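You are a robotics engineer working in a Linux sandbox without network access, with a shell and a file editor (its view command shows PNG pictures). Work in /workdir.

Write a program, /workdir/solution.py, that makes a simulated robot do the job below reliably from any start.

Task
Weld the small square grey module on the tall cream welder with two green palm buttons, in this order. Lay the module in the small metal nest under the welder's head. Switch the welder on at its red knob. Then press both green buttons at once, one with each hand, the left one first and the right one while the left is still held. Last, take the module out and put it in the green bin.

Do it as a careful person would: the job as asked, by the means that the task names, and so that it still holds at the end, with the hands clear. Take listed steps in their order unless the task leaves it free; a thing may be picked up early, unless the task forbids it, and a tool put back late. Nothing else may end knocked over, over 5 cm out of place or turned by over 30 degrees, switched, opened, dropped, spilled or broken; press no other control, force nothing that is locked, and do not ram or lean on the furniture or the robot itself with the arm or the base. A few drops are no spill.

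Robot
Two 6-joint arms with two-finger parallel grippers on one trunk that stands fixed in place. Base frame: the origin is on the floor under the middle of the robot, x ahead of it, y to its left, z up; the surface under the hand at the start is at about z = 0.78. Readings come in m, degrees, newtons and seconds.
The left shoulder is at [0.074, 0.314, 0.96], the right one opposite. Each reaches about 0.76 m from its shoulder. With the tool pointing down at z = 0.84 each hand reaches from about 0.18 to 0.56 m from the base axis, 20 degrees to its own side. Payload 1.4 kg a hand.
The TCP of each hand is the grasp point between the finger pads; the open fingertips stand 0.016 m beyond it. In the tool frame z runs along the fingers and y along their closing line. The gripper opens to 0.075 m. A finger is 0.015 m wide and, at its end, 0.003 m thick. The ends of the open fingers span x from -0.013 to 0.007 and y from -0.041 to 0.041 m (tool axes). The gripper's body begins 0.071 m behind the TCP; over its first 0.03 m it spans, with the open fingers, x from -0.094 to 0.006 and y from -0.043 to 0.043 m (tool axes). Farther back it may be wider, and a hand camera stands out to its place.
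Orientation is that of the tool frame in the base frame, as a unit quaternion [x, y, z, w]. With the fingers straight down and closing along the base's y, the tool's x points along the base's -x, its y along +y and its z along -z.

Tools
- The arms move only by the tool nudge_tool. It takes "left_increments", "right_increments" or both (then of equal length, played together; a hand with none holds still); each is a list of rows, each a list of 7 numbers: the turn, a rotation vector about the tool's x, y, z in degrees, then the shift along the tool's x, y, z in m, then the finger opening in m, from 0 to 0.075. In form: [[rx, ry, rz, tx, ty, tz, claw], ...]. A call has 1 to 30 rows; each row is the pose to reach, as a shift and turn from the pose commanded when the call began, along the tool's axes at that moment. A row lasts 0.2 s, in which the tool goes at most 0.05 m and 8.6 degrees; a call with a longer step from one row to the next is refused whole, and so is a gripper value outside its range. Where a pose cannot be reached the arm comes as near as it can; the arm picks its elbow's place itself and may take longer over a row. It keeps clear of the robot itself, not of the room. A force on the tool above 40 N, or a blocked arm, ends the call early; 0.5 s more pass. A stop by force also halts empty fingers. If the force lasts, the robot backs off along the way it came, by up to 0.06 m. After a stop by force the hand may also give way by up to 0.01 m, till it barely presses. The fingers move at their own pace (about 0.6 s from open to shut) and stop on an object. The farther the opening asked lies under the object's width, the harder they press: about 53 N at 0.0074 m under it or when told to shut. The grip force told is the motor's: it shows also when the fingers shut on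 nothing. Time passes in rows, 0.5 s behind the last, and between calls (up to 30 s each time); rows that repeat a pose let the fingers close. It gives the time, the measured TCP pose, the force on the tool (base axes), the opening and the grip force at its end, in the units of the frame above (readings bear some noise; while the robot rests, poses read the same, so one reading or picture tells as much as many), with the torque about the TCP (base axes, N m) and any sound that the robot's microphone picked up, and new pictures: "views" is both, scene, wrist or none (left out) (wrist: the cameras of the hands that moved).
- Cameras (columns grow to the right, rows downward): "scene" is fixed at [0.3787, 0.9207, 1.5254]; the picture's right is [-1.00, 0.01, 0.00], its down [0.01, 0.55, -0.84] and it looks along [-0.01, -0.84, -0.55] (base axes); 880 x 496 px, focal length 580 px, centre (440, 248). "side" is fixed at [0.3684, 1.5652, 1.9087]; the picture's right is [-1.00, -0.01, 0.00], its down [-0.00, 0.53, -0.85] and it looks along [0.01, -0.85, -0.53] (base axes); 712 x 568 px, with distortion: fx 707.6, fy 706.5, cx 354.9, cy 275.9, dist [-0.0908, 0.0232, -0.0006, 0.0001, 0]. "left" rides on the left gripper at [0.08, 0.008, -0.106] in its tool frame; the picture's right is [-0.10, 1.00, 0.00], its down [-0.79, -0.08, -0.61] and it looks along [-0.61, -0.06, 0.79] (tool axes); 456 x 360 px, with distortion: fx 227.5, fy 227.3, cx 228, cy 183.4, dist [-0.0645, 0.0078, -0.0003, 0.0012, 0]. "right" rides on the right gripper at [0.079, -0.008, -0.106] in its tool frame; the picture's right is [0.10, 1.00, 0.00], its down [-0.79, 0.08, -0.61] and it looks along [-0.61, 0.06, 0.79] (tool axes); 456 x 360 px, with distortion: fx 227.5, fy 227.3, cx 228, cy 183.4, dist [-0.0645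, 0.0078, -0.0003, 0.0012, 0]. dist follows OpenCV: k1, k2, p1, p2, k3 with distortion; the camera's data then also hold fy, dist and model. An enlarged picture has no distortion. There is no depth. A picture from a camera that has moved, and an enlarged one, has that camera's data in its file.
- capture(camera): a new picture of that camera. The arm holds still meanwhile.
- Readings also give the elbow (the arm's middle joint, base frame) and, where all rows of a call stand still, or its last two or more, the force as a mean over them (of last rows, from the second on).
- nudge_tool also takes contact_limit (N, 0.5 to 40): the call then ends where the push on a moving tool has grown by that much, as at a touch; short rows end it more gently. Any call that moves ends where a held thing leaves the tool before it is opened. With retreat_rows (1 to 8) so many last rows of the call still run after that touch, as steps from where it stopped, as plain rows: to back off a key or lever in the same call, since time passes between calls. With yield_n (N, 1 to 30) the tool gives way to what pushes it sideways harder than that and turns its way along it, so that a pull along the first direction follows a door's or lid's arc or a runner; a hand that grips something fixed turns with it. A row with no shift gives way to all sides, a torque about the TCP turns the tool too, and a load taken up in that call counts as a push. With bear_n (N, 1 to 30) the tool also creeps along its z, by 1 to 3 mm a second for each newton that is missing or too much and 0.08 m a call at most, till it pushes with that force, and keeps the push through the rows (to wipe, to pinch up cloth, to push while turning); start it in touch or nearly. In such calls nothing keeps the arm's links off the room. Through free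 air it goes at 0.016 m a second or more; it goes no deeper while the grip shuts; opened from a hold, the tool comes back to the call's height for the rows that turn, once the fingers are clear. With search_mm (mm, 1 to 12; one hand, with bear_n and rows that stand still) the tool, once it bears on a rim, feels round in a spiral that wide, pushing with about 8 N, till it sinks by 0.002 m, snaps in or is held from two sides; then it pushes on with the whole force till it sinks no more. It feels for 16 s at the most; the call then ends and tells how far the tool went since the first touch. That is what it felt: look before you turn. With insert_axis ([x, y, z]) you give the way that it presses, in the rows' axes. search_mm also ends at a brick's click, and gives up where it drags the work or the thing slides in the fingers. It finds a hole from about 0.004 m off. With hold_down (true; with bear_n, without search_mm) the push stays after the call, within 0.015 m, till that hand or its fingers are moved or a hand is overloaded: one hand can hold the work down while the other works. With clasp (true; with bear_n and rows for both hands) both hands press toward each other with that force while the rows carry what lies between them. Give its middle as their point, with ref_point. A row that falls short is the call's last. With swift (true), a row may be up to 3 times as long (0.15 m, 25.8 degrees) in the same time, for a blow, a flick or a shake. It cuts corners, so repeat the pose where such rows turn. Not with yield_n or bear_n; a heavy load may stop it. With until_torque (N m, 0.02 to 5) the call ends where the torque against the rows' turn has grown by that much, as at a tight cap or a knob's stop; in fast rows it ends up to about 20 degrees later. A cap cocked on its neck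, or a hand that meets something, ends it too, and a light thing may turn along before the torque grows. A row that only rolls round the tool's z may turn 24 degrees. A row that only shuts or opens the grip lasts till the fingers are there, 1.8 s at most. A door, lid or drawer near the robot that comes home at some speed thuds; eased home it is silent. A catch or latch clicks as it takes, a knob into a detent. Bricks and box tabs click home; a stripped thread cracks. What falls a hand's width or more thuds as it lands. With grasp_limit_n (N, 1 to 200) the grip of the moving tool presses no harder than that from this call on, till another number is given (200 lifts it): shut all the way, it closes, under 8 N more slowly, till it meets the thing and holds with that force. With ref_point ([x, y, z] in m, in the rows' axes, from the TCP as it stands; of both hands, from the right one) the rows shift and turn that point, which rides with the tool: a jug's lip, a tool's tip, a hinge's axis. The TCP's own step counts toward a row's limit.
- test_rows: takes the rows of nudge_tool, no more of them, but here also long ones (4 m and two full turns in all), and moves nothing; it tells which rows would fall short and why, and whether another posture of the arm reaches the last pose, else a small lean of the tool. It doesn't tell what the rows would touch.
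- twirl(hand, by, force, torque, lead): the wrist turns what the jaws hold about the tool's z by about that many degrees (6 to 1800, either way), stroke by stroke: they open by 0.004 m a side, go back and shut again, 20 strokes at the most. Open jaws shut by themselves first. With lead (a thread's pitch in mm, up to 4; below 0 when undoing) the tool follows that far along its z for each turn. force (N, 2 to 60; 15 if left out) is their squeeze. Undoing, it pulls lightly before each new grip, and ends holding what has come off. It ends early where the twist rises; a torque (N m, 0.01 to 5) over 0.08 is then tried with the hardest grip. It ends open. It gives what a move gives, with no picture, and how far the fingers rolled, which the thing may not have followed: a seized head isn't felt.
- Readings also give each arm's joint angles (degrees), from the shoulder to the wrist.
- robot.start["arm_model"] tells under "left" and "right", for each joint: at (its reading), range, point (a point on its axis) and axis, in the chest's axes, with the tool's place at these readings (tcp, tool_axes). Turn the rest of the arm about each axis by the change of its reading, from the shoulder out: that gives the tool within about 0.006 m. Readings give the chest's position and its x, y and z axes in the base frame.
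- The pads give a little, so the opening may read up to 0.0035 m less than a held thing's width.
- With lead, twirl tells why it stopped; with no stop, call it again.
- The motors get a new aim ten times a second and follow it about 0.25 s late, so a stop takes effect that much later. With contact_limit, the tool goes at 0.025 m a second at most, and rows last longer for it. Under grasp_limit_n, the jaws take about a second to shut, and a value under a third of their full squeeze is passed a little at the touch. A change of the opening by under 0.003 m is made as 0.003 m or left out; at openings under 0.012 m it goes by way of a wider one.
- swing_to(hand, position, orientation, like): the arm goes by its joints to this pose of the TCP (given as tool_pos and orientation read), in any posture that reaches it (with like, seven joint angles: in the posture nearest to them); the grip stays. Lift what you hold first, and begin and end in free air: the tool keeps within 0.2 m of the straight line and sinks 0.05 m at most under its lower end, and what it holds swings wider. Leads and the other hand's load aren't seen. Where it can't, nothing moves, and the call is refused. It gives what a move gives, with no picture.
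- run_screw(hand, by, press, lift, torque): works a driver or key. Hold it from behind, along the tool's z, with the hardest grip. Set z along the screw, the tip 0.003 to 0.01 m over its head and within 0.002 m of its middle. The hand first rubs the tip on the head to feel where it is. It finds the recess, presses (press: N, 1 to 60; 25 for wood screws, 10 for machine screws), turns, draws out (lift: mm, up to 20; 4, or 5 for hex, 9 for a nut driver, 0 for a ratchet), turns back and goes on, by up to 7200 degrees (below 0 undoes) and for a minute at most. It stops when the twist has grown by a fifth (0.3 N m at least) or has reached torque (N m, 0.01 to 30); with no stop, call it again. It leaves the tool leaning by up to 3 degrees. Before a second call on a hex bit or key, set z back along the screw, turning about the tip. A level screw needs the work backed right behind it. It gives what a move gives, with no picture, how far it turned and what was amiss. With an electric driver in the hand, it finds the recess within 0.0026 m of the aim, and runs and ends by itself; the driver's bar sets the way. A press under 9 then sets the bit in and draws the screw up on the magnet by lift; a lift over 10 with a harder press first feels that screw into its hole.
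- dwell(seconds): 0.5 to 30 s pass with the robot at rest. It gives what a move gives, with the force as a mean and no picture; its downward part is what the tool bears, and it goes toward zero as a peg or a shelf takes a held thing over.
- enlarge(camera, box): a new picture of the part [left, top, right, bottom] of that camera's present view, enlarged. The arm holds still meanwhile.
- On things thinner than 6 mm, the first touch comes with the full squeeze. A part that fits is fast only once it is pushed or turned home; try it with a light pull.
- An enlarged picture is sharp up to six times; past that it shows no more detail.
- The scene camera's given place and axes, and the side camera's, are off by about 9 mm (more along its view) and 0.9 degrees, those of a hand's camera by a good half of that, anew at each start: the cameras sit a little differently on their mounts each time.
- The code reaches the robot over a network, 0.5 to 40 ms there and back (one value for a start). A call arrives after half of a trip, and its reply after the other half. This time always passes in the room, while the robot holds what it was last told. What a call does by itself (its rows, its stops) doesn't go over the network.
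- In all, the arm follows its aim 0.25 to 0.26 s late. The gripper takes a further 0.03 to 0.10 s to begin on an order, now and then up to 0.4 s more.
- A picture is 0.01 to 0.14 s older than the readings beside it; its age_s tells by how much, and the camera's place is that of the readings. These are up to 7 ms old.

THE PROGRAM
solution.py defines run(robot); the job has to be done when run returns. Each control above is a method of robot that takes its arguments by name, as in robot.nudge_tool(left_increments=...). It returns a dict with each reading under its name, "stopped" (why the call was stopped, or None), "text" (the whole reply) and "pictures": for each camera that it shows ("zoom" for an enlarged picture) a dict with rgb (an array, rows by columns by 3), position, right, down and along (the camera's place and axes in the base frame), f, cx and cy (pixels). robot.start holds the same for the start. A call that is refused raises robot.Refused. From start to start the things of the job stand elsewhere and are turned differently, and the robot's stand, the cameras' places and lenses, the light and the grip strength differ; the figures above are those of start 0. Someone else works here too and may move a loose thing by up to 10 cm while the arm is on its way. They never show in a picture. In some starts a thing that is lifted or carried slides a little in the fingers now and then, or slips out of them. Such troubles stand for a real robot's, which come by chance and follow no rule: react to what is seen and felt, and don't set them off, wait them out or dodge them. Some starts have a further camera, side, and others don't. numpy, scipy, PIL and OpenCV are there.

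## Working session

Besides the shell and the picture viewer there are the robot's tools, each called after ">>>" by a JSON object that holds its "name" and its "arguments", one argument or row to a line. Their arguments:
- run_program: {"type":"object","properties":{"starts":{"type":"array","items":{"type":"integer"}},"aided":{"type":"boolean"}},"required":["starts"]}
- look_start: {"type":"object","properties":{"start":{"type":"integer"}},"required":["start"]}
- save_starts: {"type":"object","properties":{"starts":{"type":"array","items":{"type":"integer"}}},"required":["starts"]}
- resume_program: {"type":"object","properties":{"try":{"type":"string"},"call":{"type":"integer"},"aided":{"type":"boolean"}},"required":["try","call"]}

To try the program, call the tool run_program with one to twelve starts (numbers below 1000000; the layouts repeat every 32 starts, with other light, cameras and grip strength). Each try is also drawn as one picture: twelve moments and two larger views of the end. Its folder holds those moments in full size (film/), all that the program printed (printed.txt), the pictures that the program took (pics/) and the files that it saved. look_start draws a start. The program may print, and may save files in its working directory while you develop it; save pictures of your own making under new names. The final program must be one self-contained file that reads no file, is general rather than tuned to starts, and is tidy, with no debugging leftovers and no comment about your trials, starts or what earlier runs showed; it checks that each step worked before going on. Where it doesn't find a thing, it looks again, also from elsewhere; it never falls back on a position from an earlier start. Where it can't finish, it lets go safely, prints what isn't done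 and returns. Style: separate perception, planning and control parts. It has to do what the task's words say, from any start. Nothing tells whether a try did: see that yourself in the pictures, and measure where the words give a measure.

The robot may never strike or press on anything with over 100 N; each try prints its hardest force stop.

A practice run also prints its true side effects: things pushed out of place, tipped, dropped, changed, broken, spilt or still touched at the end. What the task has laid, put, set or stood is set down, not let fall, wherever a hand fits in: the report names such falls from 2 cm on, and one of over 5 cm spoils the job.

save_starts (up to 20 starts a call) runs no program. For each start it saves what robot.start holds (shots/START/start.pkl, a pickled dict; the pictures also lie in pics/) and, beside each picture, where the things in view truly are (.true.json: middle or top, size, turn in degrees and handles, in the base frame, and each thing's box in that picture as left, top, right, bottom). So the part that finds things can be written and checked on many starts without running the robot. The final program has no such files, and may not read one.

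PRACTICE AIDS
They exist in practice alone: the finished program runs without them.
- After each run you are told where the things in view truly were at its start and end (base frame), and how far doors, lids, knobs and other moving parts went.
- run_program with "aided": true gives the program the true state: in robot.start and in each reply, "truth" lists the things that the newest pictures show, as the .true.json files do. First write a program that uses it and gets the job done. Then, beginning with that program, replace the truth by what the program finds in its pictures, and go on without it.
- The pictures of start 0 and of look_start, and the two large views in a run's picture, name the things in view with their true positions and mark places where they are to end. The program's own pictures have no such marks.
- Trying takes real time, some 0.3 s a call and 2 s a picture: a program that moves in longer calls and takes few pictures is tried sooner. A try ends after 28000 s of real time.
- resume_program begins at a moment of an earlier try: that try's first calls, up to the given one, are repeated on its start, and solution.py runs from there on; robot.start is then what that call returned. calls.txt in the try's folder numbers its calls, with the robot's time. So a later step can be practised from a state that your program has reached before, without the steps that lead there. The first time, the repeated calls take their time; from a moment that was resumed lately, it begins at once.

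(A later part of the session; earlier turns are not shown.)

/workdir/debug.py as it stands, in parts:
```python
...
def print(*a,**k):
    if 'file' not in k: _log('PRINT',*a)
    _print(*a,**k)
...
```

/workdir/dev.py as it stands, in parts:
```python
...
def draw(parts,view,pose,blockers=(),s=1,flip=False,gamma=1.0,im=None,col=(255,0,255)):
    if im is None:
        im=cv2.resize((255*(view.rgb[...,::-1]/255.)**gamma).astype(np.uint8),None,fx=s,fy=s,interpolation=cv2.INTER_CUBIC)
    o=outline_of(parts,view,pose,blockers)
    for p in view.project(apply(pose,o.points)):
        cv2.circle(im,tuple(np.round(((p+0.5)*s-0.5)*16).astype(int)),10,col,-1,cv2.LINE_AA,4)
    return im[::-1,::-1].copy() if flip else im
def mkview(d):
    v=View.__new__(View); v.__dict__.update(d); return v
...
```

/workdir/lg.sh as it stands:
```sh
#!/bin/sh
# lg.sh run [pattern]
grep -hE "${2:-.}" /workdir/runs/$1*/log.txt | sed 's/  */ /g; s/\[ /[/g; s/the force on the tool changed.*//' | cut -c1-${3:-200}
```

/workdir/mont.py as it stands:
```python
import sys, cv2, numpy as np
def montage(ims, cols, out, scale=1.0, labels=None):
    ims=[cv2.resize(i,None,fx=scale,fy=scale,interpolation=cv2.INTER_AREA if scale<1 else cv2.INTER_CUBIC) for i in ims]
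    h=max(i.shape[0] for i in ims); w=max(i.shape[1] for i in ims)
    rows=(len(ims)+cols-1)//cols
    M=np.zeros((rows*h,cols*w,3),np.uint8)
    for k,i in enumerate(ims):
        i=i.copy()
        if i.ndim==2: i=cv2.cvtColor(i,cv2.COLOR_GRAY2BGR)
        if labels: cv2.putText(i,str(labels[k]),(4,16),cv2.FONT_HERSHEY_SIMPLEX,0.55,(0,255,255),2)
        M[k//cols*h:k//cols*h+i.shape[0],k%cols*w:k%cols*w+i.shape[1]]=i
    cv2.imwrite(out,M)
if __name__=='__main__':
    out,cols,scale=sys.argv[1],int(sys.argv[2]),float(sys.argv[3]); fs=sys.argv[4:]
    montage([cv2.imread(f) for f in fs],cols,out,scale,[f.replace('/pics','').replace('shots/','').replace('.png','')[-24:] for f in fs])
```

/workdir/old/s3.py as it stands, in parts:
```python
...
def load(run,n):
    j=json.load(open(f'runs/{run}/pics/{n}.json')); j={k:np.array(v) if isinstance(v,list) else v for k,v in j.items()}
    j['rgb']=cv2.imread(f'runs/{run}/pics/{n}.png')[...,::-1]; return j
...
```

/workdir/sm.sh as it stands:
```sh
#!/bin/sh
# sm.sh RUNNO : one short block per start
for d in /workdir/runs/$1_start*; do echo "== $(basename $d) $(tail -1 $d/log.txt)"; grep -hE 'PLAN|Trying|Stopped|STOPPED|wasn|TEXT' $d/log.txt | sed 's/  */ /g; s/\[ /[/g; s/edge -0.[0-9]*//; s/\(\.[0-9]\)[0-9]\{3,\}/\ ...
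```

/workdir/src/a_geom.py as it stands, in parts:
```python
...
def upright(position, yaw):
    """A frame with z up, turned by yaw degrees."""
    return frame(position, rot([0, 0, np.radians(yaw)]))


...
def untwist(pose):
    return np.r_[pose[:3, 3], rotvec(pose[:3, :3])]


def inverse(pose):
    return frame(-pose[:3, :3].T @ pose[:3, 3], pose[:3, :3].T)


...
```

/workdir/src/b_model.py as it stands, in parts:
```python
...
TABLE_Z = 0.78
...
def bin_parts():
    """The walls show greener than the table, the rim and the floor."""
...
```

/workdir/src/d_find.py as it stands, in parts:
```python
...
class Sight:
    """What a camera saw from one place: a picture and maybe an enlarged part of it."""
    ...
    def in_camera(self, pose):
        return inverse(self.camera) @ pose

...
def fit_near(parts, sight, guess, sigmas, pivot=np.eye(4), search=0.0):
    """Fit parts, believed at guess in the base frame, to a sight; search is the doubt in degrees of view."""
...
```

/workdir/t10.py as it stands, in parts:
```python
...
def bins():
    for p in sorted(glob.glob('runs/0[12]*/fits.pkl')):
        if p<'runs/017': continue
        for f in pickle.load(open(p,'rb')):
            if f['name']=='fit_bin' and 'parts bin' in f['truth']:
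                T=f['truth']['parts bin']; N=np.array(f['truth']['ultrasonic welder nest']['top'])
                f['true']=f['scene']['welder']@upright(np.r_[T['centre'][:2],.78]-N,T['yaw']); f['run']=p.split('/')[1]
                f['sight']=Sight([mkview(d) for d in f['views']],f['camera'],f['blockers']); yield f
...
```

```bash
cd /workdir && ./sm.sh 033 | head -70; ./lg.sh 033_start25 'fit_bin' 170 | head -40
```

```text
== 033_start25 [912  1359] END cpu 327.566316189
[37 51] PLAN left tilt 67 yaw 33 -> [0. 0. 0.] -0 cost 2.5  room 26.1 9.2
[61 78] PRINT Trying again: the module slipped out of the fingers.
[73 101] STOPPED stopped in row 7 (right hand): the arm was blocked; the commanded pose is now the measured one
[110 159] PLAN righting stance 180->0 left tilt 67 yaw 6 -> [-138.2 130.3 -13.4] 80 tilt 51 cost 6.3
[124 179] STOPPED stopped in row 4 (left hand): the held thing left the tool; the commanded pose is now the measured one
[124 179] PRINT Trying again: the module slipped out of the fingers.
[153 223] PLAN righting stance 180->0 left tilt 67 yaw 0 -> [-138.2 130.3 -13.4] 80 tilt 51 cost 5.5
[192 277] PLAN left tilt 67 yaw -11 -> [0. 0. 0.] -0 cost 2.3  room 27.5 9.2
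[235 334] click; 
[236 335] TEXT left hand out of reach, approached as far as the arm can: row 1 (row 1: the arm can't take that pose from this post
[258 373] click; [264 378] thud; [266 380] click; 
[281 403] PLAN left tilt 67 yaw 0 -> [-133. -160. -45.] -0 cost 3.6  room 8.7 24.0
[306 442] PLAN right tilt 25 yaw 1 -> [-52.8 -366.5 -41. ] -44 cost 0.8  room 32.3 28.6
[342 505] PRINT Trying again: the bin isn't where it was.
[365 540] PLAN right tilt 25 yaw 0 -> [-56.5 -374.6 -41. ] -43 cost 0.9  room 33.2 28.6
[387 578] PRINT Trying again: the bin isn't where it was.
[408 606] PLAN right tilt 25 yaw 1 -> [-58.6 -372.7 -41. ] -43 cost 0.8  room 35.4 28.6
[427 636] PRINT Trying again: the bin isn't where it was.
[449 665] PLAN right tilt 25 yaw 0 -> [-58.6 -372.5 -41. ] -43 cost 0.8  room 36.1 28.6
[468 695] PRINT Trying again: the bin isn't where it was.
[490 725] PLAN right tilt 25 yaw 0 -> [-59.2 -372.6 -41. ] -43 cost 0.8  room 34.4 28.6
[509 755] PRINT Trying again: the bin isn't where it was.
[530 784] PLAN right tilt 25 yaw 0 -> [-58.9 -372.5 -41. ] -43 cost 0.8  room 36.3 28.6
[549 815] PRINT Trying again: the bin isn't where it was.
[570 844] PLAN right tilt 25 yaw 0 -> [-58.6 -372.7 -41. ] -43 cost 0.8  room 31.9 28.6
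[592 876] PRINT Trying again: the bin isn't where it was.
[614 905] PLAN right tilt 25 yaw 0 -> [-59.5 -372.4 -41. ] -43 cost 0.8  room 34.1 28.6
[633 935] PRINT Trying again: the bin isn't where it was.
[655 965] PLAN right tilt 25 yaw 0 -> [-59.4 -372.4 -41. ] -43 cost 0.8  room 34.9 28.6
[674 996] PRINT Trying again: the bin isn't where it was.
[696 1026] PLAN right tilt 25 yaw 0 -> [-59.1 -372.8 -41. ] -43 cost 0.8  room 34.0 28.6
[717 1058] PRINT Trying again: the bin isn't where it was.
[738 1088] PLAN right tilt 25 yaw -0 -> [-59.4 -372.2 -41. ] -43 cost 0.8  room 34.5 28.6
[757 1119] PRINT Trying again: the bin isn't where it was.
[806 1183] PLAN right tilt 25 yaw -0 -> [-52.3 -367.5 -41. ] -43 cost 0.8  room 34.0 28.6
[825 1215] PRINT Trying again: the bin isn't where it was.
[846 1245] PLAN right tilt 25 yaw 0 -> [-58.8 -372.1 -41. ] -43 cost 0.8  room 35.3 28.6
[865 1276] PRINT Trying again: the bin isn't where it was.
[887 1307] PLAN right tilt 25 yaw 0 -> [-59. -372.4 -41. ] -43 cost 0.8  room 36.6 28.6
[898 1329] STOPPED stopped in row 10 (right hand): the held thing left the tool; the commanded pose is now the measured one
[898 1329] PRINT Trying again: the module slipped out of the fingers.
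== 033_start3 [280   372] END cpu 57.466165907
[35 42] PLAN left tilt 67 yaw -8 -> [0. 0. 0.] -0 cost 2.4  room 16.5 9.2
[59 65] PRINT Trying again: the module slipped out of the fingers.
[69 80] PLAN righting stance 180->0 left tilt 67 yaw 9 -> [-117.9 106.1 -13.4] -120 tilt 51 cost 3.3
[111 136] PLAN left tilt 67 yaw -26 -> [0. 0. 0.] -0 cost 2.2  room 27.5 9.2
[126 153] STOPPED stopped in row 4 (left hand): the held thing left the tool; the commanded pose is now the measured one
[126 153] PRINT Trying again: the module slipped out of the fingers.
[127 153] STOPPED stopped in row 1 (left hand): the held thing left the tool; the commanded pose is now the measured one
[136 164] PLAN left tilt 67 yaw -33 -> [0. 0. 0.] -0 cost 2.2  room 27.5 9.2
[178 216] click; [199 253] click; [207 259] thud, click; 
[222 281] PLAN left tilt 67 yaw -0 -> [-133. -40. -45.] -0 cost 3.4  room 10.3 24.0
[234 302] STOPPED stopped in row 10 (left hand): the held thing left the tool; the commanded pose is now the measured one
[234 302] PRINT Trying again: the module slipped out of the fingers.
[244 315] PLAN right tilt 25 yaw 22 -> [-54.3 -284.8 -41. ] 37 cost 1.0  room 41.5 22.0
[28 33] f7 fit_bin sup 0.92 n 26 at [-44.4 -280.2 -45.5] 35.4 tilt 0.2 err [-1.4 0.8 -0.5] 1.4 true [-43. -281. -45.] 34.0 tilt 0
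[32 42] f10 fit_bin sup 0.95 n 170 at [-33.6 -276.6 -49.8] 33.7 tilt 0.3 err [9.4 4.4 -4.8] -0.3 true [-43. -281. -45.] 34.0 tilt 0
[67 85] f18 fit_bin sup 0.97 n 149 at [-42.1 -286.5 -47.1] 34.3 tilt 0.2 err [0.9 -5.5 -2.1] 0.3 true [-43. -281. -45.] 34.0 tilt 0
[96 127] f37 fit_bin sup 0.95 n 228 at [-60.9 -371.1 -43.9] 31.1 tilt 0.9 err [-17.9 -90.1 1.1] -2.9 true [-43. -281. -45.] 34.0 tilt 0
[130 185] f84 fit_bin sup 0.91 n 116 at [-60.9 -373.1 -47.6] 31.3 tilt 0.2 err [1.1 -5.1 -2.6] 0.3 true [-62. -368. -45.] 31.0 tilt 0
[142 203] f100 fit_bin sup 0.71 n 209 at [-61.2 -365.9 -45.6] 29.8 tilt 0.7 err [0.8 2.1 -0.6] -1.2 true [-62. -368. -45.] 31.0 tilt 0
[188 272] f133 fit_bin sup 0.88 n 78 at [-60.4 -371.2 -47.4] 31.4 tilt 0.2 err [1.6 -3.2 -2.4] 0.4 true [-62. -368. -45.] 31.0 tilt 0
[321 472] f154 fit_bin sup 0.49 n 194 at [-65. -378.1 -41.9] 30.0 tilt 1.2 err [-3. -10.1 3.1] -1.0 true [-62. -368. -45.] 31.0 tilt 0
[324 476] f155 fit_bin sup 0.75 n 96 at [-40.8 -376.9 -43.7] 31.2 tilt 0.1 err [21.2 -8.9 1.3] 0.2 true [-62. -368. -45.] 31.0 tilt 0
[327 482] f156 fit_bin sup 0.36 n 166 at [-36.4 -373.2 -42.8] 30.7 tilt 0.4 err [25.6 -5.2 2.2] -0.3 true [-62. -368. -45.] 31.0 tilt 0
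[330 486] f157 fit_bin sup 0.59 n 178 at [-125.4 -394.4 -39.4] 29.8 tilt 0.8 err [-63.4 -26.4 5.6] -1.2 true [-62. -368. -45.] 31.0 tilt 0
[333 491] f158 fit_bin sup 0.95 n 94 at [-57.9 -356.3 -44.4] 29.5 tilt 0.1 err [4.1 11.7 0.6] -1.5 true [-62. -368. -45.] 31.0 tilt 0
[336 497] f159 fit_bin sup 0.52 n 201 at [-69. -368.3 -41.4] 29.9 tilt 1.1 err [-7. -0.3 3.6] -1.1 true [-62. -368. -45.] 31.0 tilt 0
[339 500] f160 fit_bin sup 0.53 n 181 at [-77.8 -369.4 -45.6] 30.5 tilt 0.7 err [-15.8 -1.4 -0.6] -0.5 true [-62. -368. -45.] 31.0 tilt 0
[342 505] f161 fit_bin sup 0.57 n 136 at [-81.4 -386.3 -45.7] 31.2 tilt 0.4 err [-19.4 -18.3 -0.7] 0.2 true [-62. -368. -45.] 31.0 tilt 0
[361 534] f163 fit_bin sup 0.99 n 115 at [-56.5 -374.6 -47.3] 31.7 tilt 0.3 err [5.5 -6.6 -2.3] 0.7 true [-62. -368. -45.] 31.0 tilt 0
[381 570] f169 fit_bin sup 0.56 n 201 at [-61. -376.3 -39.4] 30.1 tilt 1.9 err [1. -8.3 5.6] -0.9 true [-62. -368. -45.] 31.0 tilt 0
[384 573] f170 fit_bin sup 0.55 n 187 at [-71.4 -375.5 -44.8] 30.8 tilt 0.5 err [-9.4 -7.5 0.2] -0.2 true [-62. -368. -45.] 31.0 tilt 0
[387 578] f171 fit_bin sup 0.61 n 135 at [-80.7 -382.2 -45.3] 31.3 tilt 0.1 err [-18.7 -14.2 -0.3] 0.3 true [-62. -368. -45.] 31.0 tilt 0
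[404 600] f173 fit_bin sup 0.98 n 209 at [-58.6 -372.7 -42.6] 31.8 tilt 1.1 err [3.4 -4.7 2.4] 0.8 true [-62. -368. -45.] 31.0 tilt 0
[421 628] f179 fit_bin sup 0.55 n 203 at [-60.9 -375.9 -39.4] 30.2 tilt 1.8 err [1.1 -7.9 5.6] -0.8 true [-62. -368. -45.] 31.0 tilt 0
[424 631] f180 fit_bin sup 0.59 n 167 at [-67.9 -374.2 -47.3] 30.7 tilt 1.3 err [-5.9 -6.2 -2.3] -0.3 true [-62. -368. -45.] 31.0 tilt 0
[427 636] f181 fit_bin sup 0.64 n 149 at [-78.8 -381.8 -46.7] 31.1 tilt 0.3 err [-16.8 -13.8 -1.7] 0.1 true [-62. -368. -45.] 31.0 tilt 0
[445 660] f183 fit_bin sup 0.98 n 208 at [-58.6 -372.5 -42.3] 31.8 tilt 1.0 err [3.4 -4.5 2.7] 0.8 true [-62. -368. -45.] 31.0 tilt 0
[462 687] f189 fit_bin sup 0.54 n 200 at [-61.3 -376.8 -40. ] 30.0 tilt 1.6 err [0.7 -8.8 5. ] -1.0 true [-62. -368. -45.] 31.0 tilt 0
[465 690] f190 fit_bin sup 0.60 n 159 at [-67. -374.7 -47.1] 31.0 tilt 1.2 err [-5. -6.7 -2.1] -0.0 true [-62. -368. -45.] 31.0 tilt 0
[468 695] f191 fit_bin sup 0.57 n 148 at [-79.2 -382.4 -45.9] 31.3 tilt 0.1 err [-17.2 -14.4 -0.9] 0.3 true [-62. -368. -45.] 31.0 tilt 0
[486 719] f193 fit_bin sup 0.97 n 210 at [-59.2 -372.6 -42.4] 31.8 tilt 1.0 err [2.8 -4.6 2.6] 0.8 true [-62. -368. -45.] 31.0 tilt 0
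[503 746] f199 fit_bin sup 0.56 n 199 at [-61.9 -375.9 -40.3] 30.1 tilt 1.7 err [0.1 -7.9 4.7] -0.9 true [-62. -368. -45.] 31.0 tilt 0
[506 750] f200 fit_bin sup 0.61 n 158 at [-67.3 -374.1 -47.4] 30.8 tilt 1.3 err [-5.3 -6.1 -2.4] -0.2 true [-62. -368. -45.] 31.0 tilt 0
[509 755] f201 fit_bin sup 0.60 n 146 at [-79.2 -381.6 -46.1] 31.2 tilt 0.1 err [-17.2 -13.6 -1.1] 0.2 true [-62. -368. -45.] 31.0 tilt 0
[526 778] f203 fit_bin sup 0.98 n 207 at [-58.9 -372.5 -42.7] 31.8 tilt 1.0 err [3.1 -4.5 2.3] 0.8 true [-62. -368. -45.] 31.0 tilt 0
[543 806] f209 fit_bin sup 0.50 n 219 at [-79.7 -346. -42.2] 29.9 tilt 1.3 err [-17.7 22. 2.8] -1.1 true [-62. -368. -45.] 31.0 tilt 0
[546 810] f210 fit_bin sup 0.58 n 159 at [-66.2 -375.5 -47.7] 30.8 tilt 1.2 err [-4.2 -7.5 -2.7] -0.2 true [-62. -368. -45.] 31.0 tilt 0
[549 815] f211 fit_bin sup 0.53 n 159 at [-79.1 -382.5 -46.4] 31.4 tilt 0.2 err [-17.1 -14.5 -1.4] 0.4 true [-62. -368. -45.] 31.0 tilt 0
[566 838] f213 fit_bin sup 0.98 n 208 at [-58.6 -372.7 -42.6] 31.9 tilt 0.9 err [3.4 -4.7 2.4] 0.9 true [-62. -368. -45.] 31.0 tilt 0
[586 867] f219 fit_bin sup 0.54 n 202 at [-62.1 -375.9 -40.7] 30.1 tilt 1.7 err [-0.1 -7.9 4.3] -0.9 true [-62. -368. -45.] 31.0 tilt 0
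[589 871] f220 fit_bin sup 0.62 n 151 at [-66.5 -375.3 -47.9] 30.9 tilt 1.4 err [-4.5 -7.3 -2.9] -0.1 true [-62. -368. -45.] 31.0 tilt 0
[592 876] f221 fit_bin sup 0.60 n 150 at [-78.8 -382.4 -46.8] 31.2 tilt 0.1 err [-16.8 -14.4 -1.8] 0.2 true [-62. -368. -45.] 31.0 tilt 0
[610 900] f223 fit_bin sup 0.97 n 210 at [-59.5 -372.4 -43.2] 31.8 tilt 0.8 err [2.5 -4.4 1.8] 0.8 true [-62. -368. -45.] 31.0 tilt 0
```

View /workdir/runs/033_start25/film.png

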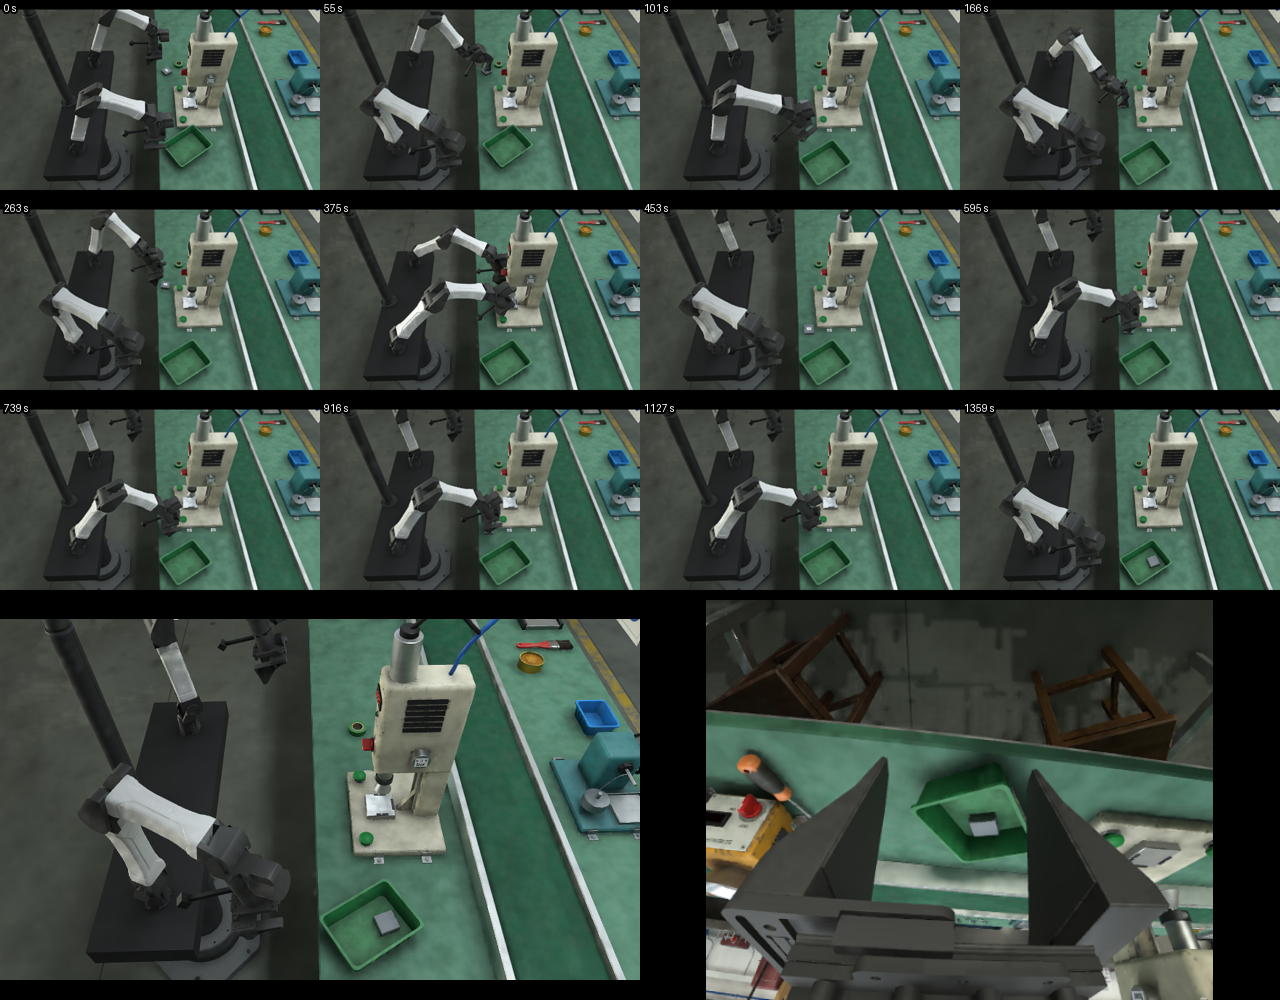

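```bash
cd /workdir && ./lg.sh 033_start25 . 190 | awk -F'[][ ]' '$2>=61 && $2<=76'; cd runs/033_start25; python3 ../../mont.py ../../tmp/o.jpg 3 1.0 f154_* f155_* f156_* f169_* f170_* f171_*
```

```text
[61 78] PRINT dropped at -0.094 0.012 0 -> [-92. 12. 24.] 89.0 1 [0.838, 0.86]
[61 78] PRINT Trying again: the module slipped out of the fingers.
[63 81] opening left 0.075 -> 0.075
[65 84] visit<survey_at left read+ [-91.9 31.1 103.3] miss [0.9 0.8 -5.4]
[67 85] f17 fit_welder sup 0.72 n 201 [0.9 2.5 1.5 -0. -0.2 0.3]
[67 85] f18 fit_bin sup 0.97 n 149 at [-42.1 -286.5 -47.1] 34.3 tilt 0.2 err [0.9 -5.5 -2.1] 0.3 true [-43. -281. -45.] 34.0 tilt 0
[67 85] f19 fit_face_up sup 0.00 n 0 at [-54. -242. -41.] 0.0 tilt 0.0 err [38. -254. -54.] 1.0 true [-92. 12. 13.] -1.0 tilt 1
[67 85] f20 fit_overturned sup 0.00 n 0 at [-54. -242. -41.] 0.0 tilt 0.0 err [38. -254. -54.] 1.0 true [-92. 12. 13.] -1.0 tilt 1
[67 85] f21 fit_overturned sup 0.60 n 42 at [-52.2 -209.6 -42.3] 4.0 tilt 0.0 err [39.8 -221.6 -55.3] 5.0 true [-92. 12. 13.] -1.0 tilt 1
[67 85] f22 fit_face_up sup 0.85 n 26 at [-95.9 -259.9 -41.6] 32.7 tilt 0.1 err [-3.9 -271.9 -54.6] 33.7 true [-92. 12. 13.] -1.0 tilt 1
[67 85] f23 fit_overturned sup 0.73 n 26 at [-96.2 -260. -41.6] 31.3 tilt 0.1 err [-4.2 -272. -54.6] 32.3 true [-92. 12. 13.] -1.0 tilt 1
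[67 85] f24 fit_overturned sup 0.89 n 18 at [-101.5 -251.4 -42.4] 30.7 tilt 0.1 err [-9.5 -263.4 -55.4] 31.7 true [-92. 12. 13.] -1.0 tilt 1
[67 85] f25 fit_face_up sup 0.83 n 23 at [-46. -224.6 -41.4] 32.1 tilt 0.1 err [46. -236.6 -54.4] 33.1 true [-92. 12. 13.] -1.0 tilt 1
[67 85] f26 fit_overturned sup 0.82 n 22 at [-46.1 -224.7 -41.4] 31.7 tilt 0.1 err [45.9 -236.7 -54.4] 32.7 true [-92. 12. 13.] -1.0 tilt 1
[67 85] f27 fit_overturned sup 0.82 n 68 at [-54.6 -211.3 -40.4] 34.1 tilt 0.1 err [37.4 -223.3 -53.4] 35.1 true [-92. 12. 13.] -1.0 tilt 1
[68 93] go<rest left read+ [-139.3 351.3 32.4] miss [0. 0.5 -2.7]
[69 96] visit<inspect_module right read+ [248.3 177. -116.6] miss [-4.7 -2. -4.7]
[72 97] f28 fit_welder sup 0.54 n 54 [-8.7 3.2 1.5 0.5 0.3 1.3]
[72 97] f29 fit_face_up sup 0.06 n 435 at [-52.3 -197.2 -44.7] 19.7 tilt 0.2 err [39.7 -209.2 -57.7] 20.7 true [-92. 12. 13.] -1.0 tilt 1
[72 97] f30 fit_overturned sup 0.07 n 378 at [-50.3 -195.6 -44.4] 35.1 tilt 0.1 err [41.7 -207.6 -57.4] 36.1 true [-92. 12. 13.] -1.0 tilt 1
[72 97] f31 fit_overturned sup 0.10 n 380 at [-46.2 -199.1 -44.3] 34.5 tilt 0.4 err [45.8 -211.1 -57.3] 35.5 true [-92. 12. 13.] -1.0 tilt 1
[73 101] STOPPED stopped in row 7 (right hand): the arm was blocked; the commanded pose is now the measured one
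[73 101] PRINT Beginning the step again: the right hand was held up on its way.
[75 103] opening left 0.075 -> 0.075
```

View /workdir/tmp/o.jpg

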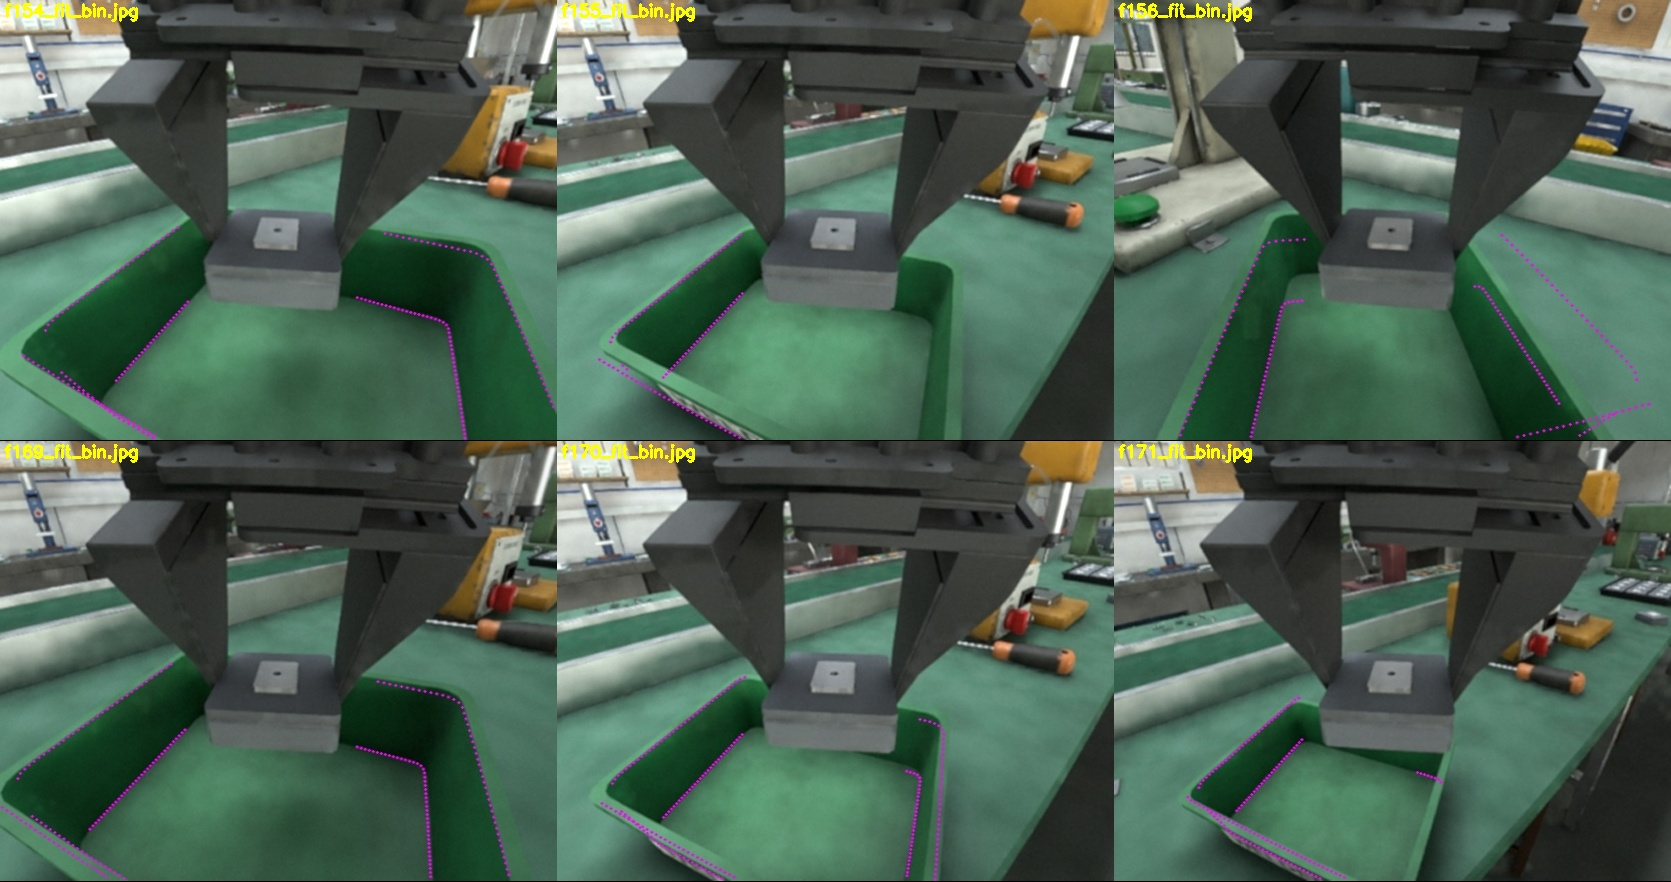

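```bash
cd /workdir && cat src/e_kin.py; cat > t40.py <<'E'
from t3 import *
F=pickle.load(open('runs/033_start25/fits.pkl','rb'))
for d in F:
    if d['name']=='fit_bin' and d['n'] in (154,155,156,157,159,160,161,169,170,171,100):
        sight=Sight([mkview(v) for v in d['views']],d['camera'],d['blockers']); W=d['scene']['welder']
        N=np.array(d['truth']['ultrasonic welder nest']['top']); B=d['truth']['parts bin']
        tr=upright([*(np.array(B['centre'])-N+W[:3,3])[:2],TABLE_Z],B['yaw'])
        for sig in ([0.02,0.02,0.004,0.02,0.02,0.3],[0.02,0.02,0.01,0.05,0.05,0.3]):
            f=fit_near(bin_parts(),sight,tr,np.array(sig),search=3)
            f=fit_near(bin_parts(),sight,f.pose,np.array(sig))
            print(d['n'],round(f.support,2),f.count,untwist(inverse(tr)@f.pose)*[1e3,1e3,1e3,57,57,57])
print(B)
E
python3 t40.py; grep -h '"parts bin"' -A12 shots/{0,25,8}/pics/000_scene.true.json | tr -d ' \n' | cut -c1-900
```

```text
# ---------------------------------------------------------------- planning: what the arms can reach

LIMIT_MARGIN = np.radians(4)
ELBOW, STRAIGHT_ELBOW, LEAST_ELBOW = 2, np.radians(15), np.radians(28)


class Kinematics:
    """An arm's joints, from the robot's own model of them. The methods take stacks of poses or of angles."""

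    def __init__(self, model, chest):
        self.used = [index for index, axis in enumerate(model["axis"]) if np.any(axis)]
        self.rest = np.radians(model["at"])[self.used]
        self.low, self.high = np.radians(model["range"])[self.used].T
        self.low[ELBOW] = STRAIGHT_ELBOW
        self.points = apply(chest, np.array(model["point"])[self.used])
        axes = np.array(model["axis"])[self.used] @ chest[:3, :3].T
        self.axes = axes / np.linalg.norm(axes, axis=1, keepdims=True)
        self.tool = chest @ frame(model["tcp"], Rotation.from_matrix(np.transpose(model["tool_axes"])).as_matrix())

    def forward(self, joints):
        """The tool's positions, rotations and Jacobians, and the places of the joints."""
        turn, shift, axes, origins = np.tile(np.eye(3), (len(joints), 1, 1)), np.zeros((len(joints), 3)), [], []
        for point, axis, angle in zip(self.points, self.axes, (joints - self.rest).T):
            axes.append(turn @ axis)
            origins.append(turn @ point + shift)
            turn = turn @ Rotation.from_rotvec(np.outer(angle, axis)).as_matrix()
            shift = origins[-1] - turn @ point
        position = turn @ self.tool[:3, 3] + shift
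        columns = [np.c_[np.cross(axis, position - origin), axis] for axis, origin in zip(axes, origins)]
        return position, turn @ self.tool[:3, :3], np.stack(columns, -1), np.stack(origins, 1)

    def solve(self, poses):
        """The joint angles that come nearest to the poses, and by how much they miss."""
        poses = np.asarray(poses)
        joints = np.tile(self.rest, (len(poses), 1))
        scale = np.repeat([1.0, 0.2], 3)
        for _ in range(30):
            position, rotation, jacobian, _ = self.forward(joints)
            miss = np.c_[poses[:, :3, 3] - position, rotvec(poses[:, :3, :3] @ rotation.transpose(0, 2, 1))] * scale
            if np.abs(miss).max() < 1e-5:
                break
            slope = jacobian.transpose(0, 2, 1) * scale
            step = np.linalg.solve(slope @ slope.transpose(0, 2, 1) + 5e-5 * np.eye(6), slope @ miss[..., None])[..., 0]
            step /= np.maximum(1, np.abs(step).max(axis=1, keepdims=True) / 0.35)
            joints = np.clip(joints + step, self.low, self.high)
        return joints, np.linalg.norm(miss, axis=1)

    def posture(self, poses):
        """The angle that the tightest joint has to spare (-1 out of reach), and balls that cover wrist and forearm."""
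        joints, miss = self.solve(poses)
        spare = np.minimum(joints - self.low, self.high - joints).min(axis=1) - LIMIT_MARGIN
        slack = np.where(miss < 0.001, np.minimum(spare, joints[:, ELBOW] - LEAST_ELBOW), -1.0)
        elbow, *wrist = self.forward(joints)[3][:, ELBOW:].transpose(1, 0, 2)
        return slack, np.stack([*wrist, *(wrist[0] + part * (elbow - wrist[0]) for part in (0.25, 0.5, 0.75))], 1)


class Calibration:
    """How a hand's true pose differs from its reading: a shift in the base frame and a turn in the tool's.

    The difference changes with the posture, so it is blended from the nearest places where it was seen.
    """

    def __init__(self):
        self.samples = []

    @staticmethod
    def _distance(first, second):
        return np.linalg.norm(first[:3, 3] - second[:3, 3]) + 0.1 * np.linalg.norm(first[:3, :3] - second[:3, :3])

    def add(self, read, true):
        self.samples = [sample for sample in self.samples if self._distance(sample[0], true) > 0.06]
        self.samples.append((true, np.r_[true[:3, 3] - read[:3, 3], rotvec(read[:3, :3].T @ true[:3, :3])]))

    def _error(self, pose):
        if not self.samples:
            return np.zeros(6)
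        weights = [(self._distance(place, pose) + 0.02) ** -4 for place, _ in self.samples]
        return np.average([error for _, error in self.samples], axis=0, weights=weights)

    def doubt(self, pose):
        """The standard deviations of the true pose, in metres and radians."""
        if not self.samples:
            return np.repeat([0.02, np.radians(4)], 3)
        far = min(1.0, min(self._distance(place, pose) for place, _ in self.samples) / 0.25)
        return np.repeat([0.002 + 0.002 * far, np.radians(0.5 + 0.7 * far)], 3)

    def true(self, read):
        pose = read
        for _ in range(3):
            error = self._error(pose)
            pose = frame(read[:3, 3] + error[:3], read[:3, :3] @ rot(error[3:]))
        return pose

    def read(self, true):
        error = self._error(true)
        return frame(true[:3, 3] - error[:3], true[:3, :3] @ rot(-error[3:]))
100 0.73 209 [-2.5049 -0.8423 -1.1365  0.7971 -0.029  -1.1665]
100 0.66 201 [-11.8045  12.0354  -9.0416  -2.9266   1.868    1.5774]
154 0.53 194 [ 7.3106  6.5151  3.48    1.3009 -1.3739 -1.0679]
154 0.65 196 [ 5.7497  3.8079  4.6485  0.3101 -4.6697 -1.9106]
155 0.48 187 [ 8.5692  4.4383 -0.1894  0.3449 -1.6686 -0.3073]
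155 0.66 170 [ 9.0546  4.0495  2.3703  1.4948 -3.2912 -0.8789]
156 0.77 182 [-12.1606  -3.4698  10.5863  -0.9909   1.7759  -1.0383]
156 0.84 189 [-9.1895 -3.8697 10.8673 -2.3977  1.661  -1.0024]
157 0.71 133 [ 0.6658 -8.6848  6.6519 -0.1038  0.7503 -1.2871]
157 0.77 135 [ 0.5983 -9.4685  8.0343 -0.464   1.9993 -0.6309]
159 0.52 191 [ 5.8467  6.5137  4.7173  1.3266 -1.4696 -1.0945]
159 0.63 192 [ 5.3605  4.239   6.0028  1.0246 -3.4965 -1.6842]
160 0.57 157 [11.6993  6.4762 -2.2158  0.2879 -2.0843 -0.6094]
160 0.69 159 [12.1318  6.1221 -0.4657  1.02   -3.1868 -1.066 ]
161 0.57 138 [24.8752  6.0997 -2.062  -0.7018 -0.1418  0.2655]
161 0.56 142 [21.2138  7.4878 -5.4997 -0.5585 -1.335  -0.0458]
169 0.63 203 [ 3.1544  7.3514  6.1951  1.6745 -1.8669 -1.1567]
169 0.71 203 [ 2.9227  6.3655  7.1105  1.3431 -3.304  -1.7254]
170 0.68 161 [ 9.0206  2.0171 -1.382   0.5379 -2.0742 -0.6078]
170 0.66 152 [ 9.3286  1.8836 -0.1815  0.905  -2.7903 -0.7432]
171 0.6 136 [22.5862  2.7817 -0.9751 -0.2072 -0.1586  0.3566]
171 0.6 137 [19.8883  3.6107 -3.2283 -0.0903 -1.1531  0.2272]
{'name': 'parts bin', 'centre': [0.578, -0.368, 0.81], 'size': [0.2, 0.15, 0.06], 'yaw': -149.0, 'tilt': 0, 'foot_top_z': [0.78, 0.84]}
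{"time_s":0.0,"things":[{"name":"switchmodule","centre":[0.547,0.327,0.79],"size":[0.052,0.052,0.02],"yaw":-165.0,"tilt":0,"foot_top_z":[0.78,0.8],"box":[311,410,349,450]},{"name":"ultrasonicweldernest","top":[0.59,0.1,0.825],"size":[0.058,0.058],"yaw":-90.0},{"name":"ultrasonicwelderpowerswitch","centre":[0.539,0.1,1.07],"handles":[[0.532,0.1,1.07]],"moves":"turns","axis":[1.0,0.0,0.0],"pivot":[0.552,0.1,1.07],"now":-0.0,"shut_open":[0.0,90.0],"box":[329,191,350,213]},{"name":"ultrasonicwelderleftpalmbutton","centre":[0.54,0.215,0.822],"handles":[[0.54,0.215,0.834]],"moves":"slides","axis":[0.0,0.0,-1.0],"now":-0.0,"shut_open":[0.0,0.004],"box":[330,353,354,373]},{"name":"ultrasonicwelderrightpalmbutton","centre":[0.54,-0.015,0.822],"handles":[[0.54,-0.015,0.834]],"moves":"slides","axis":[0.0,0.0,-1.0],"now":-0.0,"shut_open":[0.0,0.004],"box":[348,273,368,288]},{"name":"partsbin","centr
```

```bash
cd /workdir && cat > t40.py <<'E'
from t3 import *
F=pickle.load(open('runs/033_start25/fits.pkl','rb')); ims=[]
for d in F:
    if d['name']=='fit_bin' and d['n'] in (169,170):
        sight=Sight([mkview(v) for v in d['views']],d['camera'],d['blockers']); W=d['scene']['welder']
        N=np.array(d['truth']['ultrasonic welder nest']['top']); B=d['truth']['parts bin']
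        tr=upright([*(np.array(B['centre'])-N+W[:3,3])[:2],TABLE_Z],B['yaw'])
        sig=[0.02,0.02,0.01,0.05,0.05,0.3]
        f=fit_near(bin_parts(),sight,tr,np.array(sig),search=3)
        f=fit_near(bin_parts(),sight,f.pose,np.array(sig))
        ims.append(draw(bin_parts(),sight.views[0],sight.in_camera(f.pose),sight.blockers,s=3.4,flip=True,gamma=0.7)[520:])
cv2.imwrite('tmp/o.jpg',np.vstack(ims))
E
python3 t40.py
```

```text
(no output)
```

View /workdir/tmp/o.jpg

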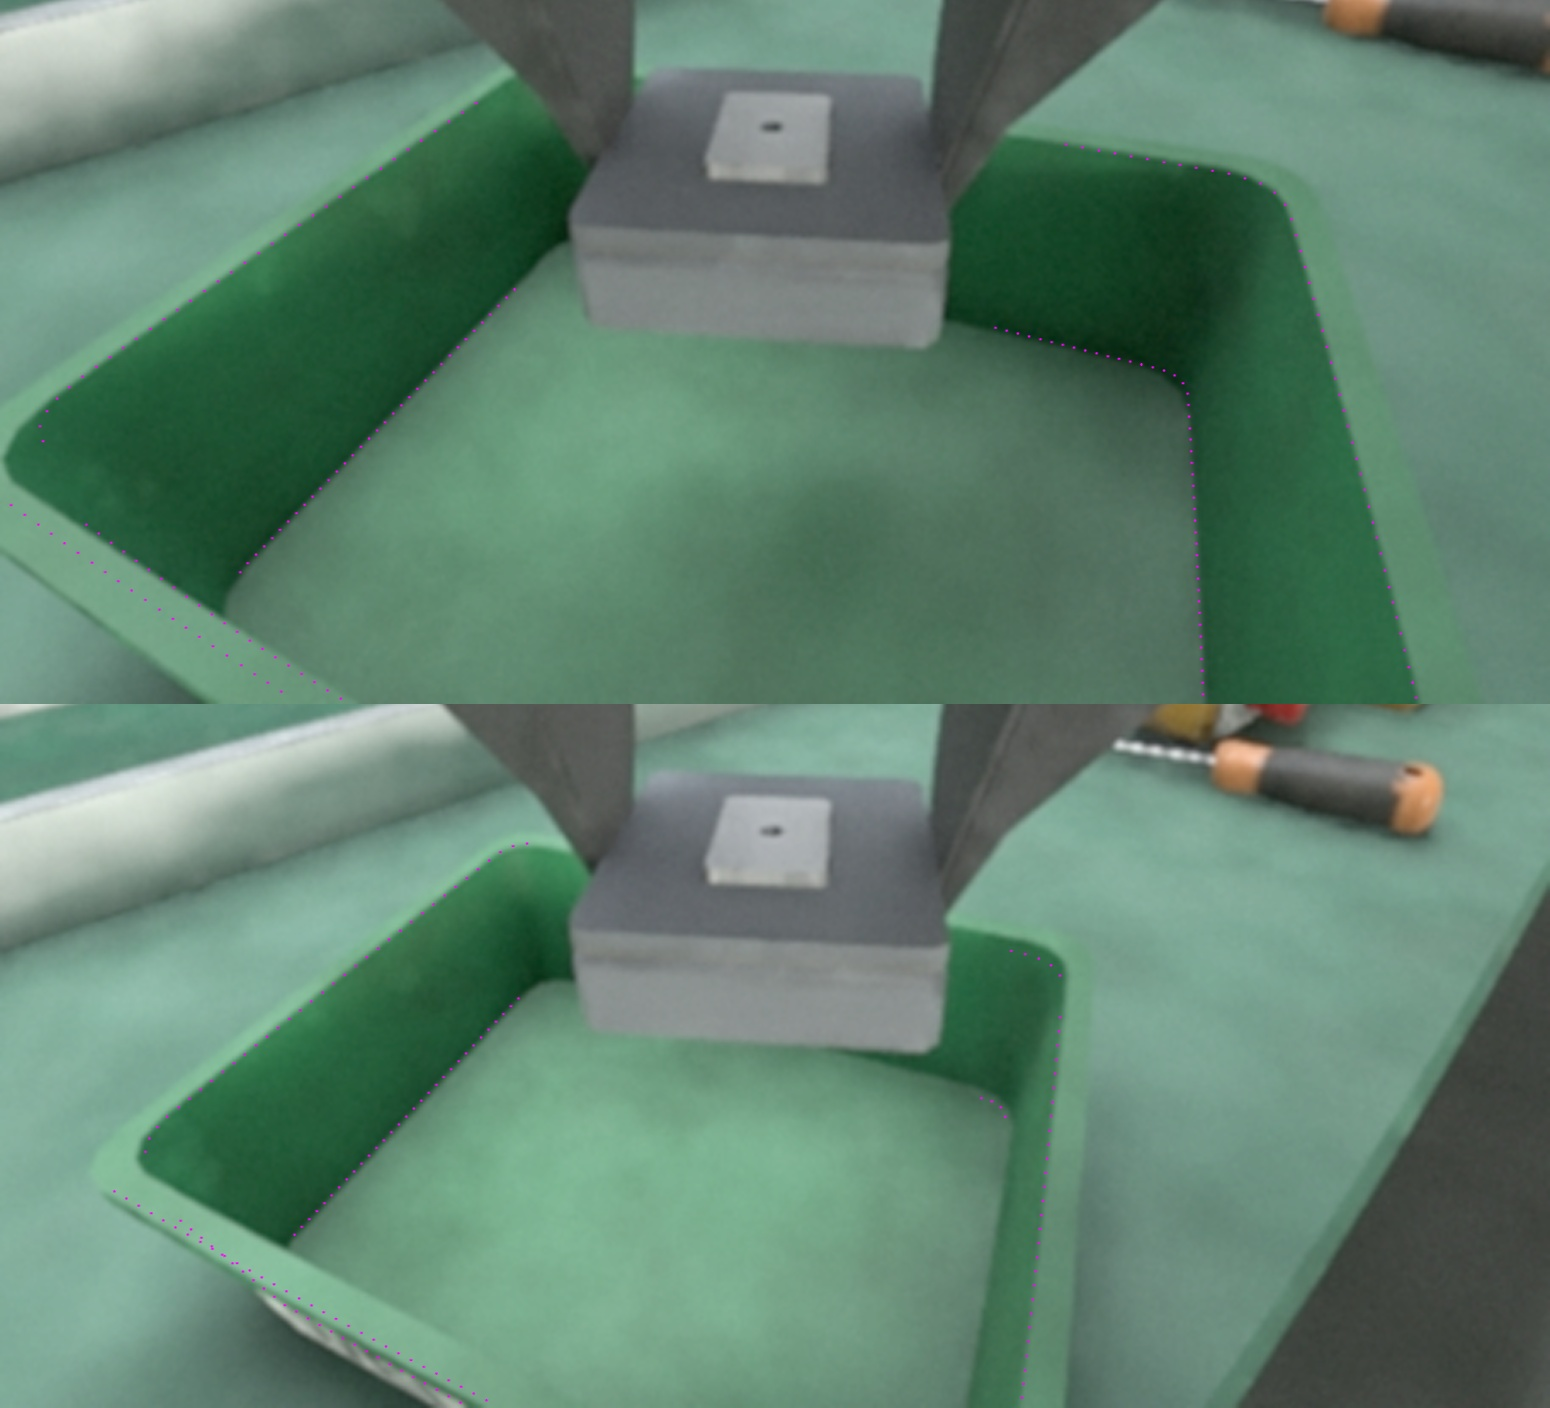

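```bash
cd /workdir && python3 - <<'E'
import json,glob,collections
c=collections.Counter()
for f in glob.glob('shots/*/pics/000_*.json'):
    if 'true' in f: continue
    j=json.load(open(f)); c[(f.split('_')[-1],j.get('model'),len(j.get('dist',[])))]+=1
print(c)
print(json.load(open('shots/25/pics/000_right.json')))
E
ls runs/*/fits.pkl | wc -l; cat > t41.py <<'E'
from t3 import *
out=[]
for f in sorted(glob.glob('runs/0[23]*/fits.pkl')):
    try: F=pickle.load(open(f,'rb'))
    except Exception as e: continue
    k=0
    for d in F:
        if d['name']=='fit_bin' and 'parts bin' in d['truth'] and d['scene'] is not None:
            W=d['scene']['welder']; N=np.array(d['truth']['ultrasonic welder nest']['top']); B=d['truth']['parts bin']
            tr=upright([*(np.array(B['centre'])-N+W[:3,3])[:2],TABLE_Z],B['yaw'])
            dist=np.linalg.norm(d['camera'][:3,3]-tr[:3,3])
            k+=1
            if k<=12: out.append(dict(run=f.split('/')[1],n=d['n'],view=d['views'][0],camera=d['camera'],blockers=d['blockers'],true=tr,dist=dist,fit=d['fit'],guess=d['guess']))
pickle.dump(out,open('tmp/bins.pkl','wb'))
print(len(out),np.histogram([o['dist'] for o in out],[0,.2,.25,.3,.4,.6,1])[0])
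E
python3 t41.py
```

```text
Counter({('left.json', 'radial', 5): 40, ('scene.json', None, 0): 40, ('side.json', 'radial', 5): 40, ('right.json', 'radial', 5): 40})
{'position': [0.3204, -0.3079, 0.9942], 'right': [-0.1038, 0.9946, -0.0085], 'down': [0.784, 0.0871, 0.6145], 'along': [0.6119, 0.0572, -0.7888], 'f': 227.5, 'cx': 228.0, 'cy': 183.4, 'fy': 227.3, 'dist': [-0.0645, 0.0078, -0.0003, 0.0012, 0], 'model': 'radial', 'age_s': 0.043}
50
146 [15 25 20 24 37 25]
```

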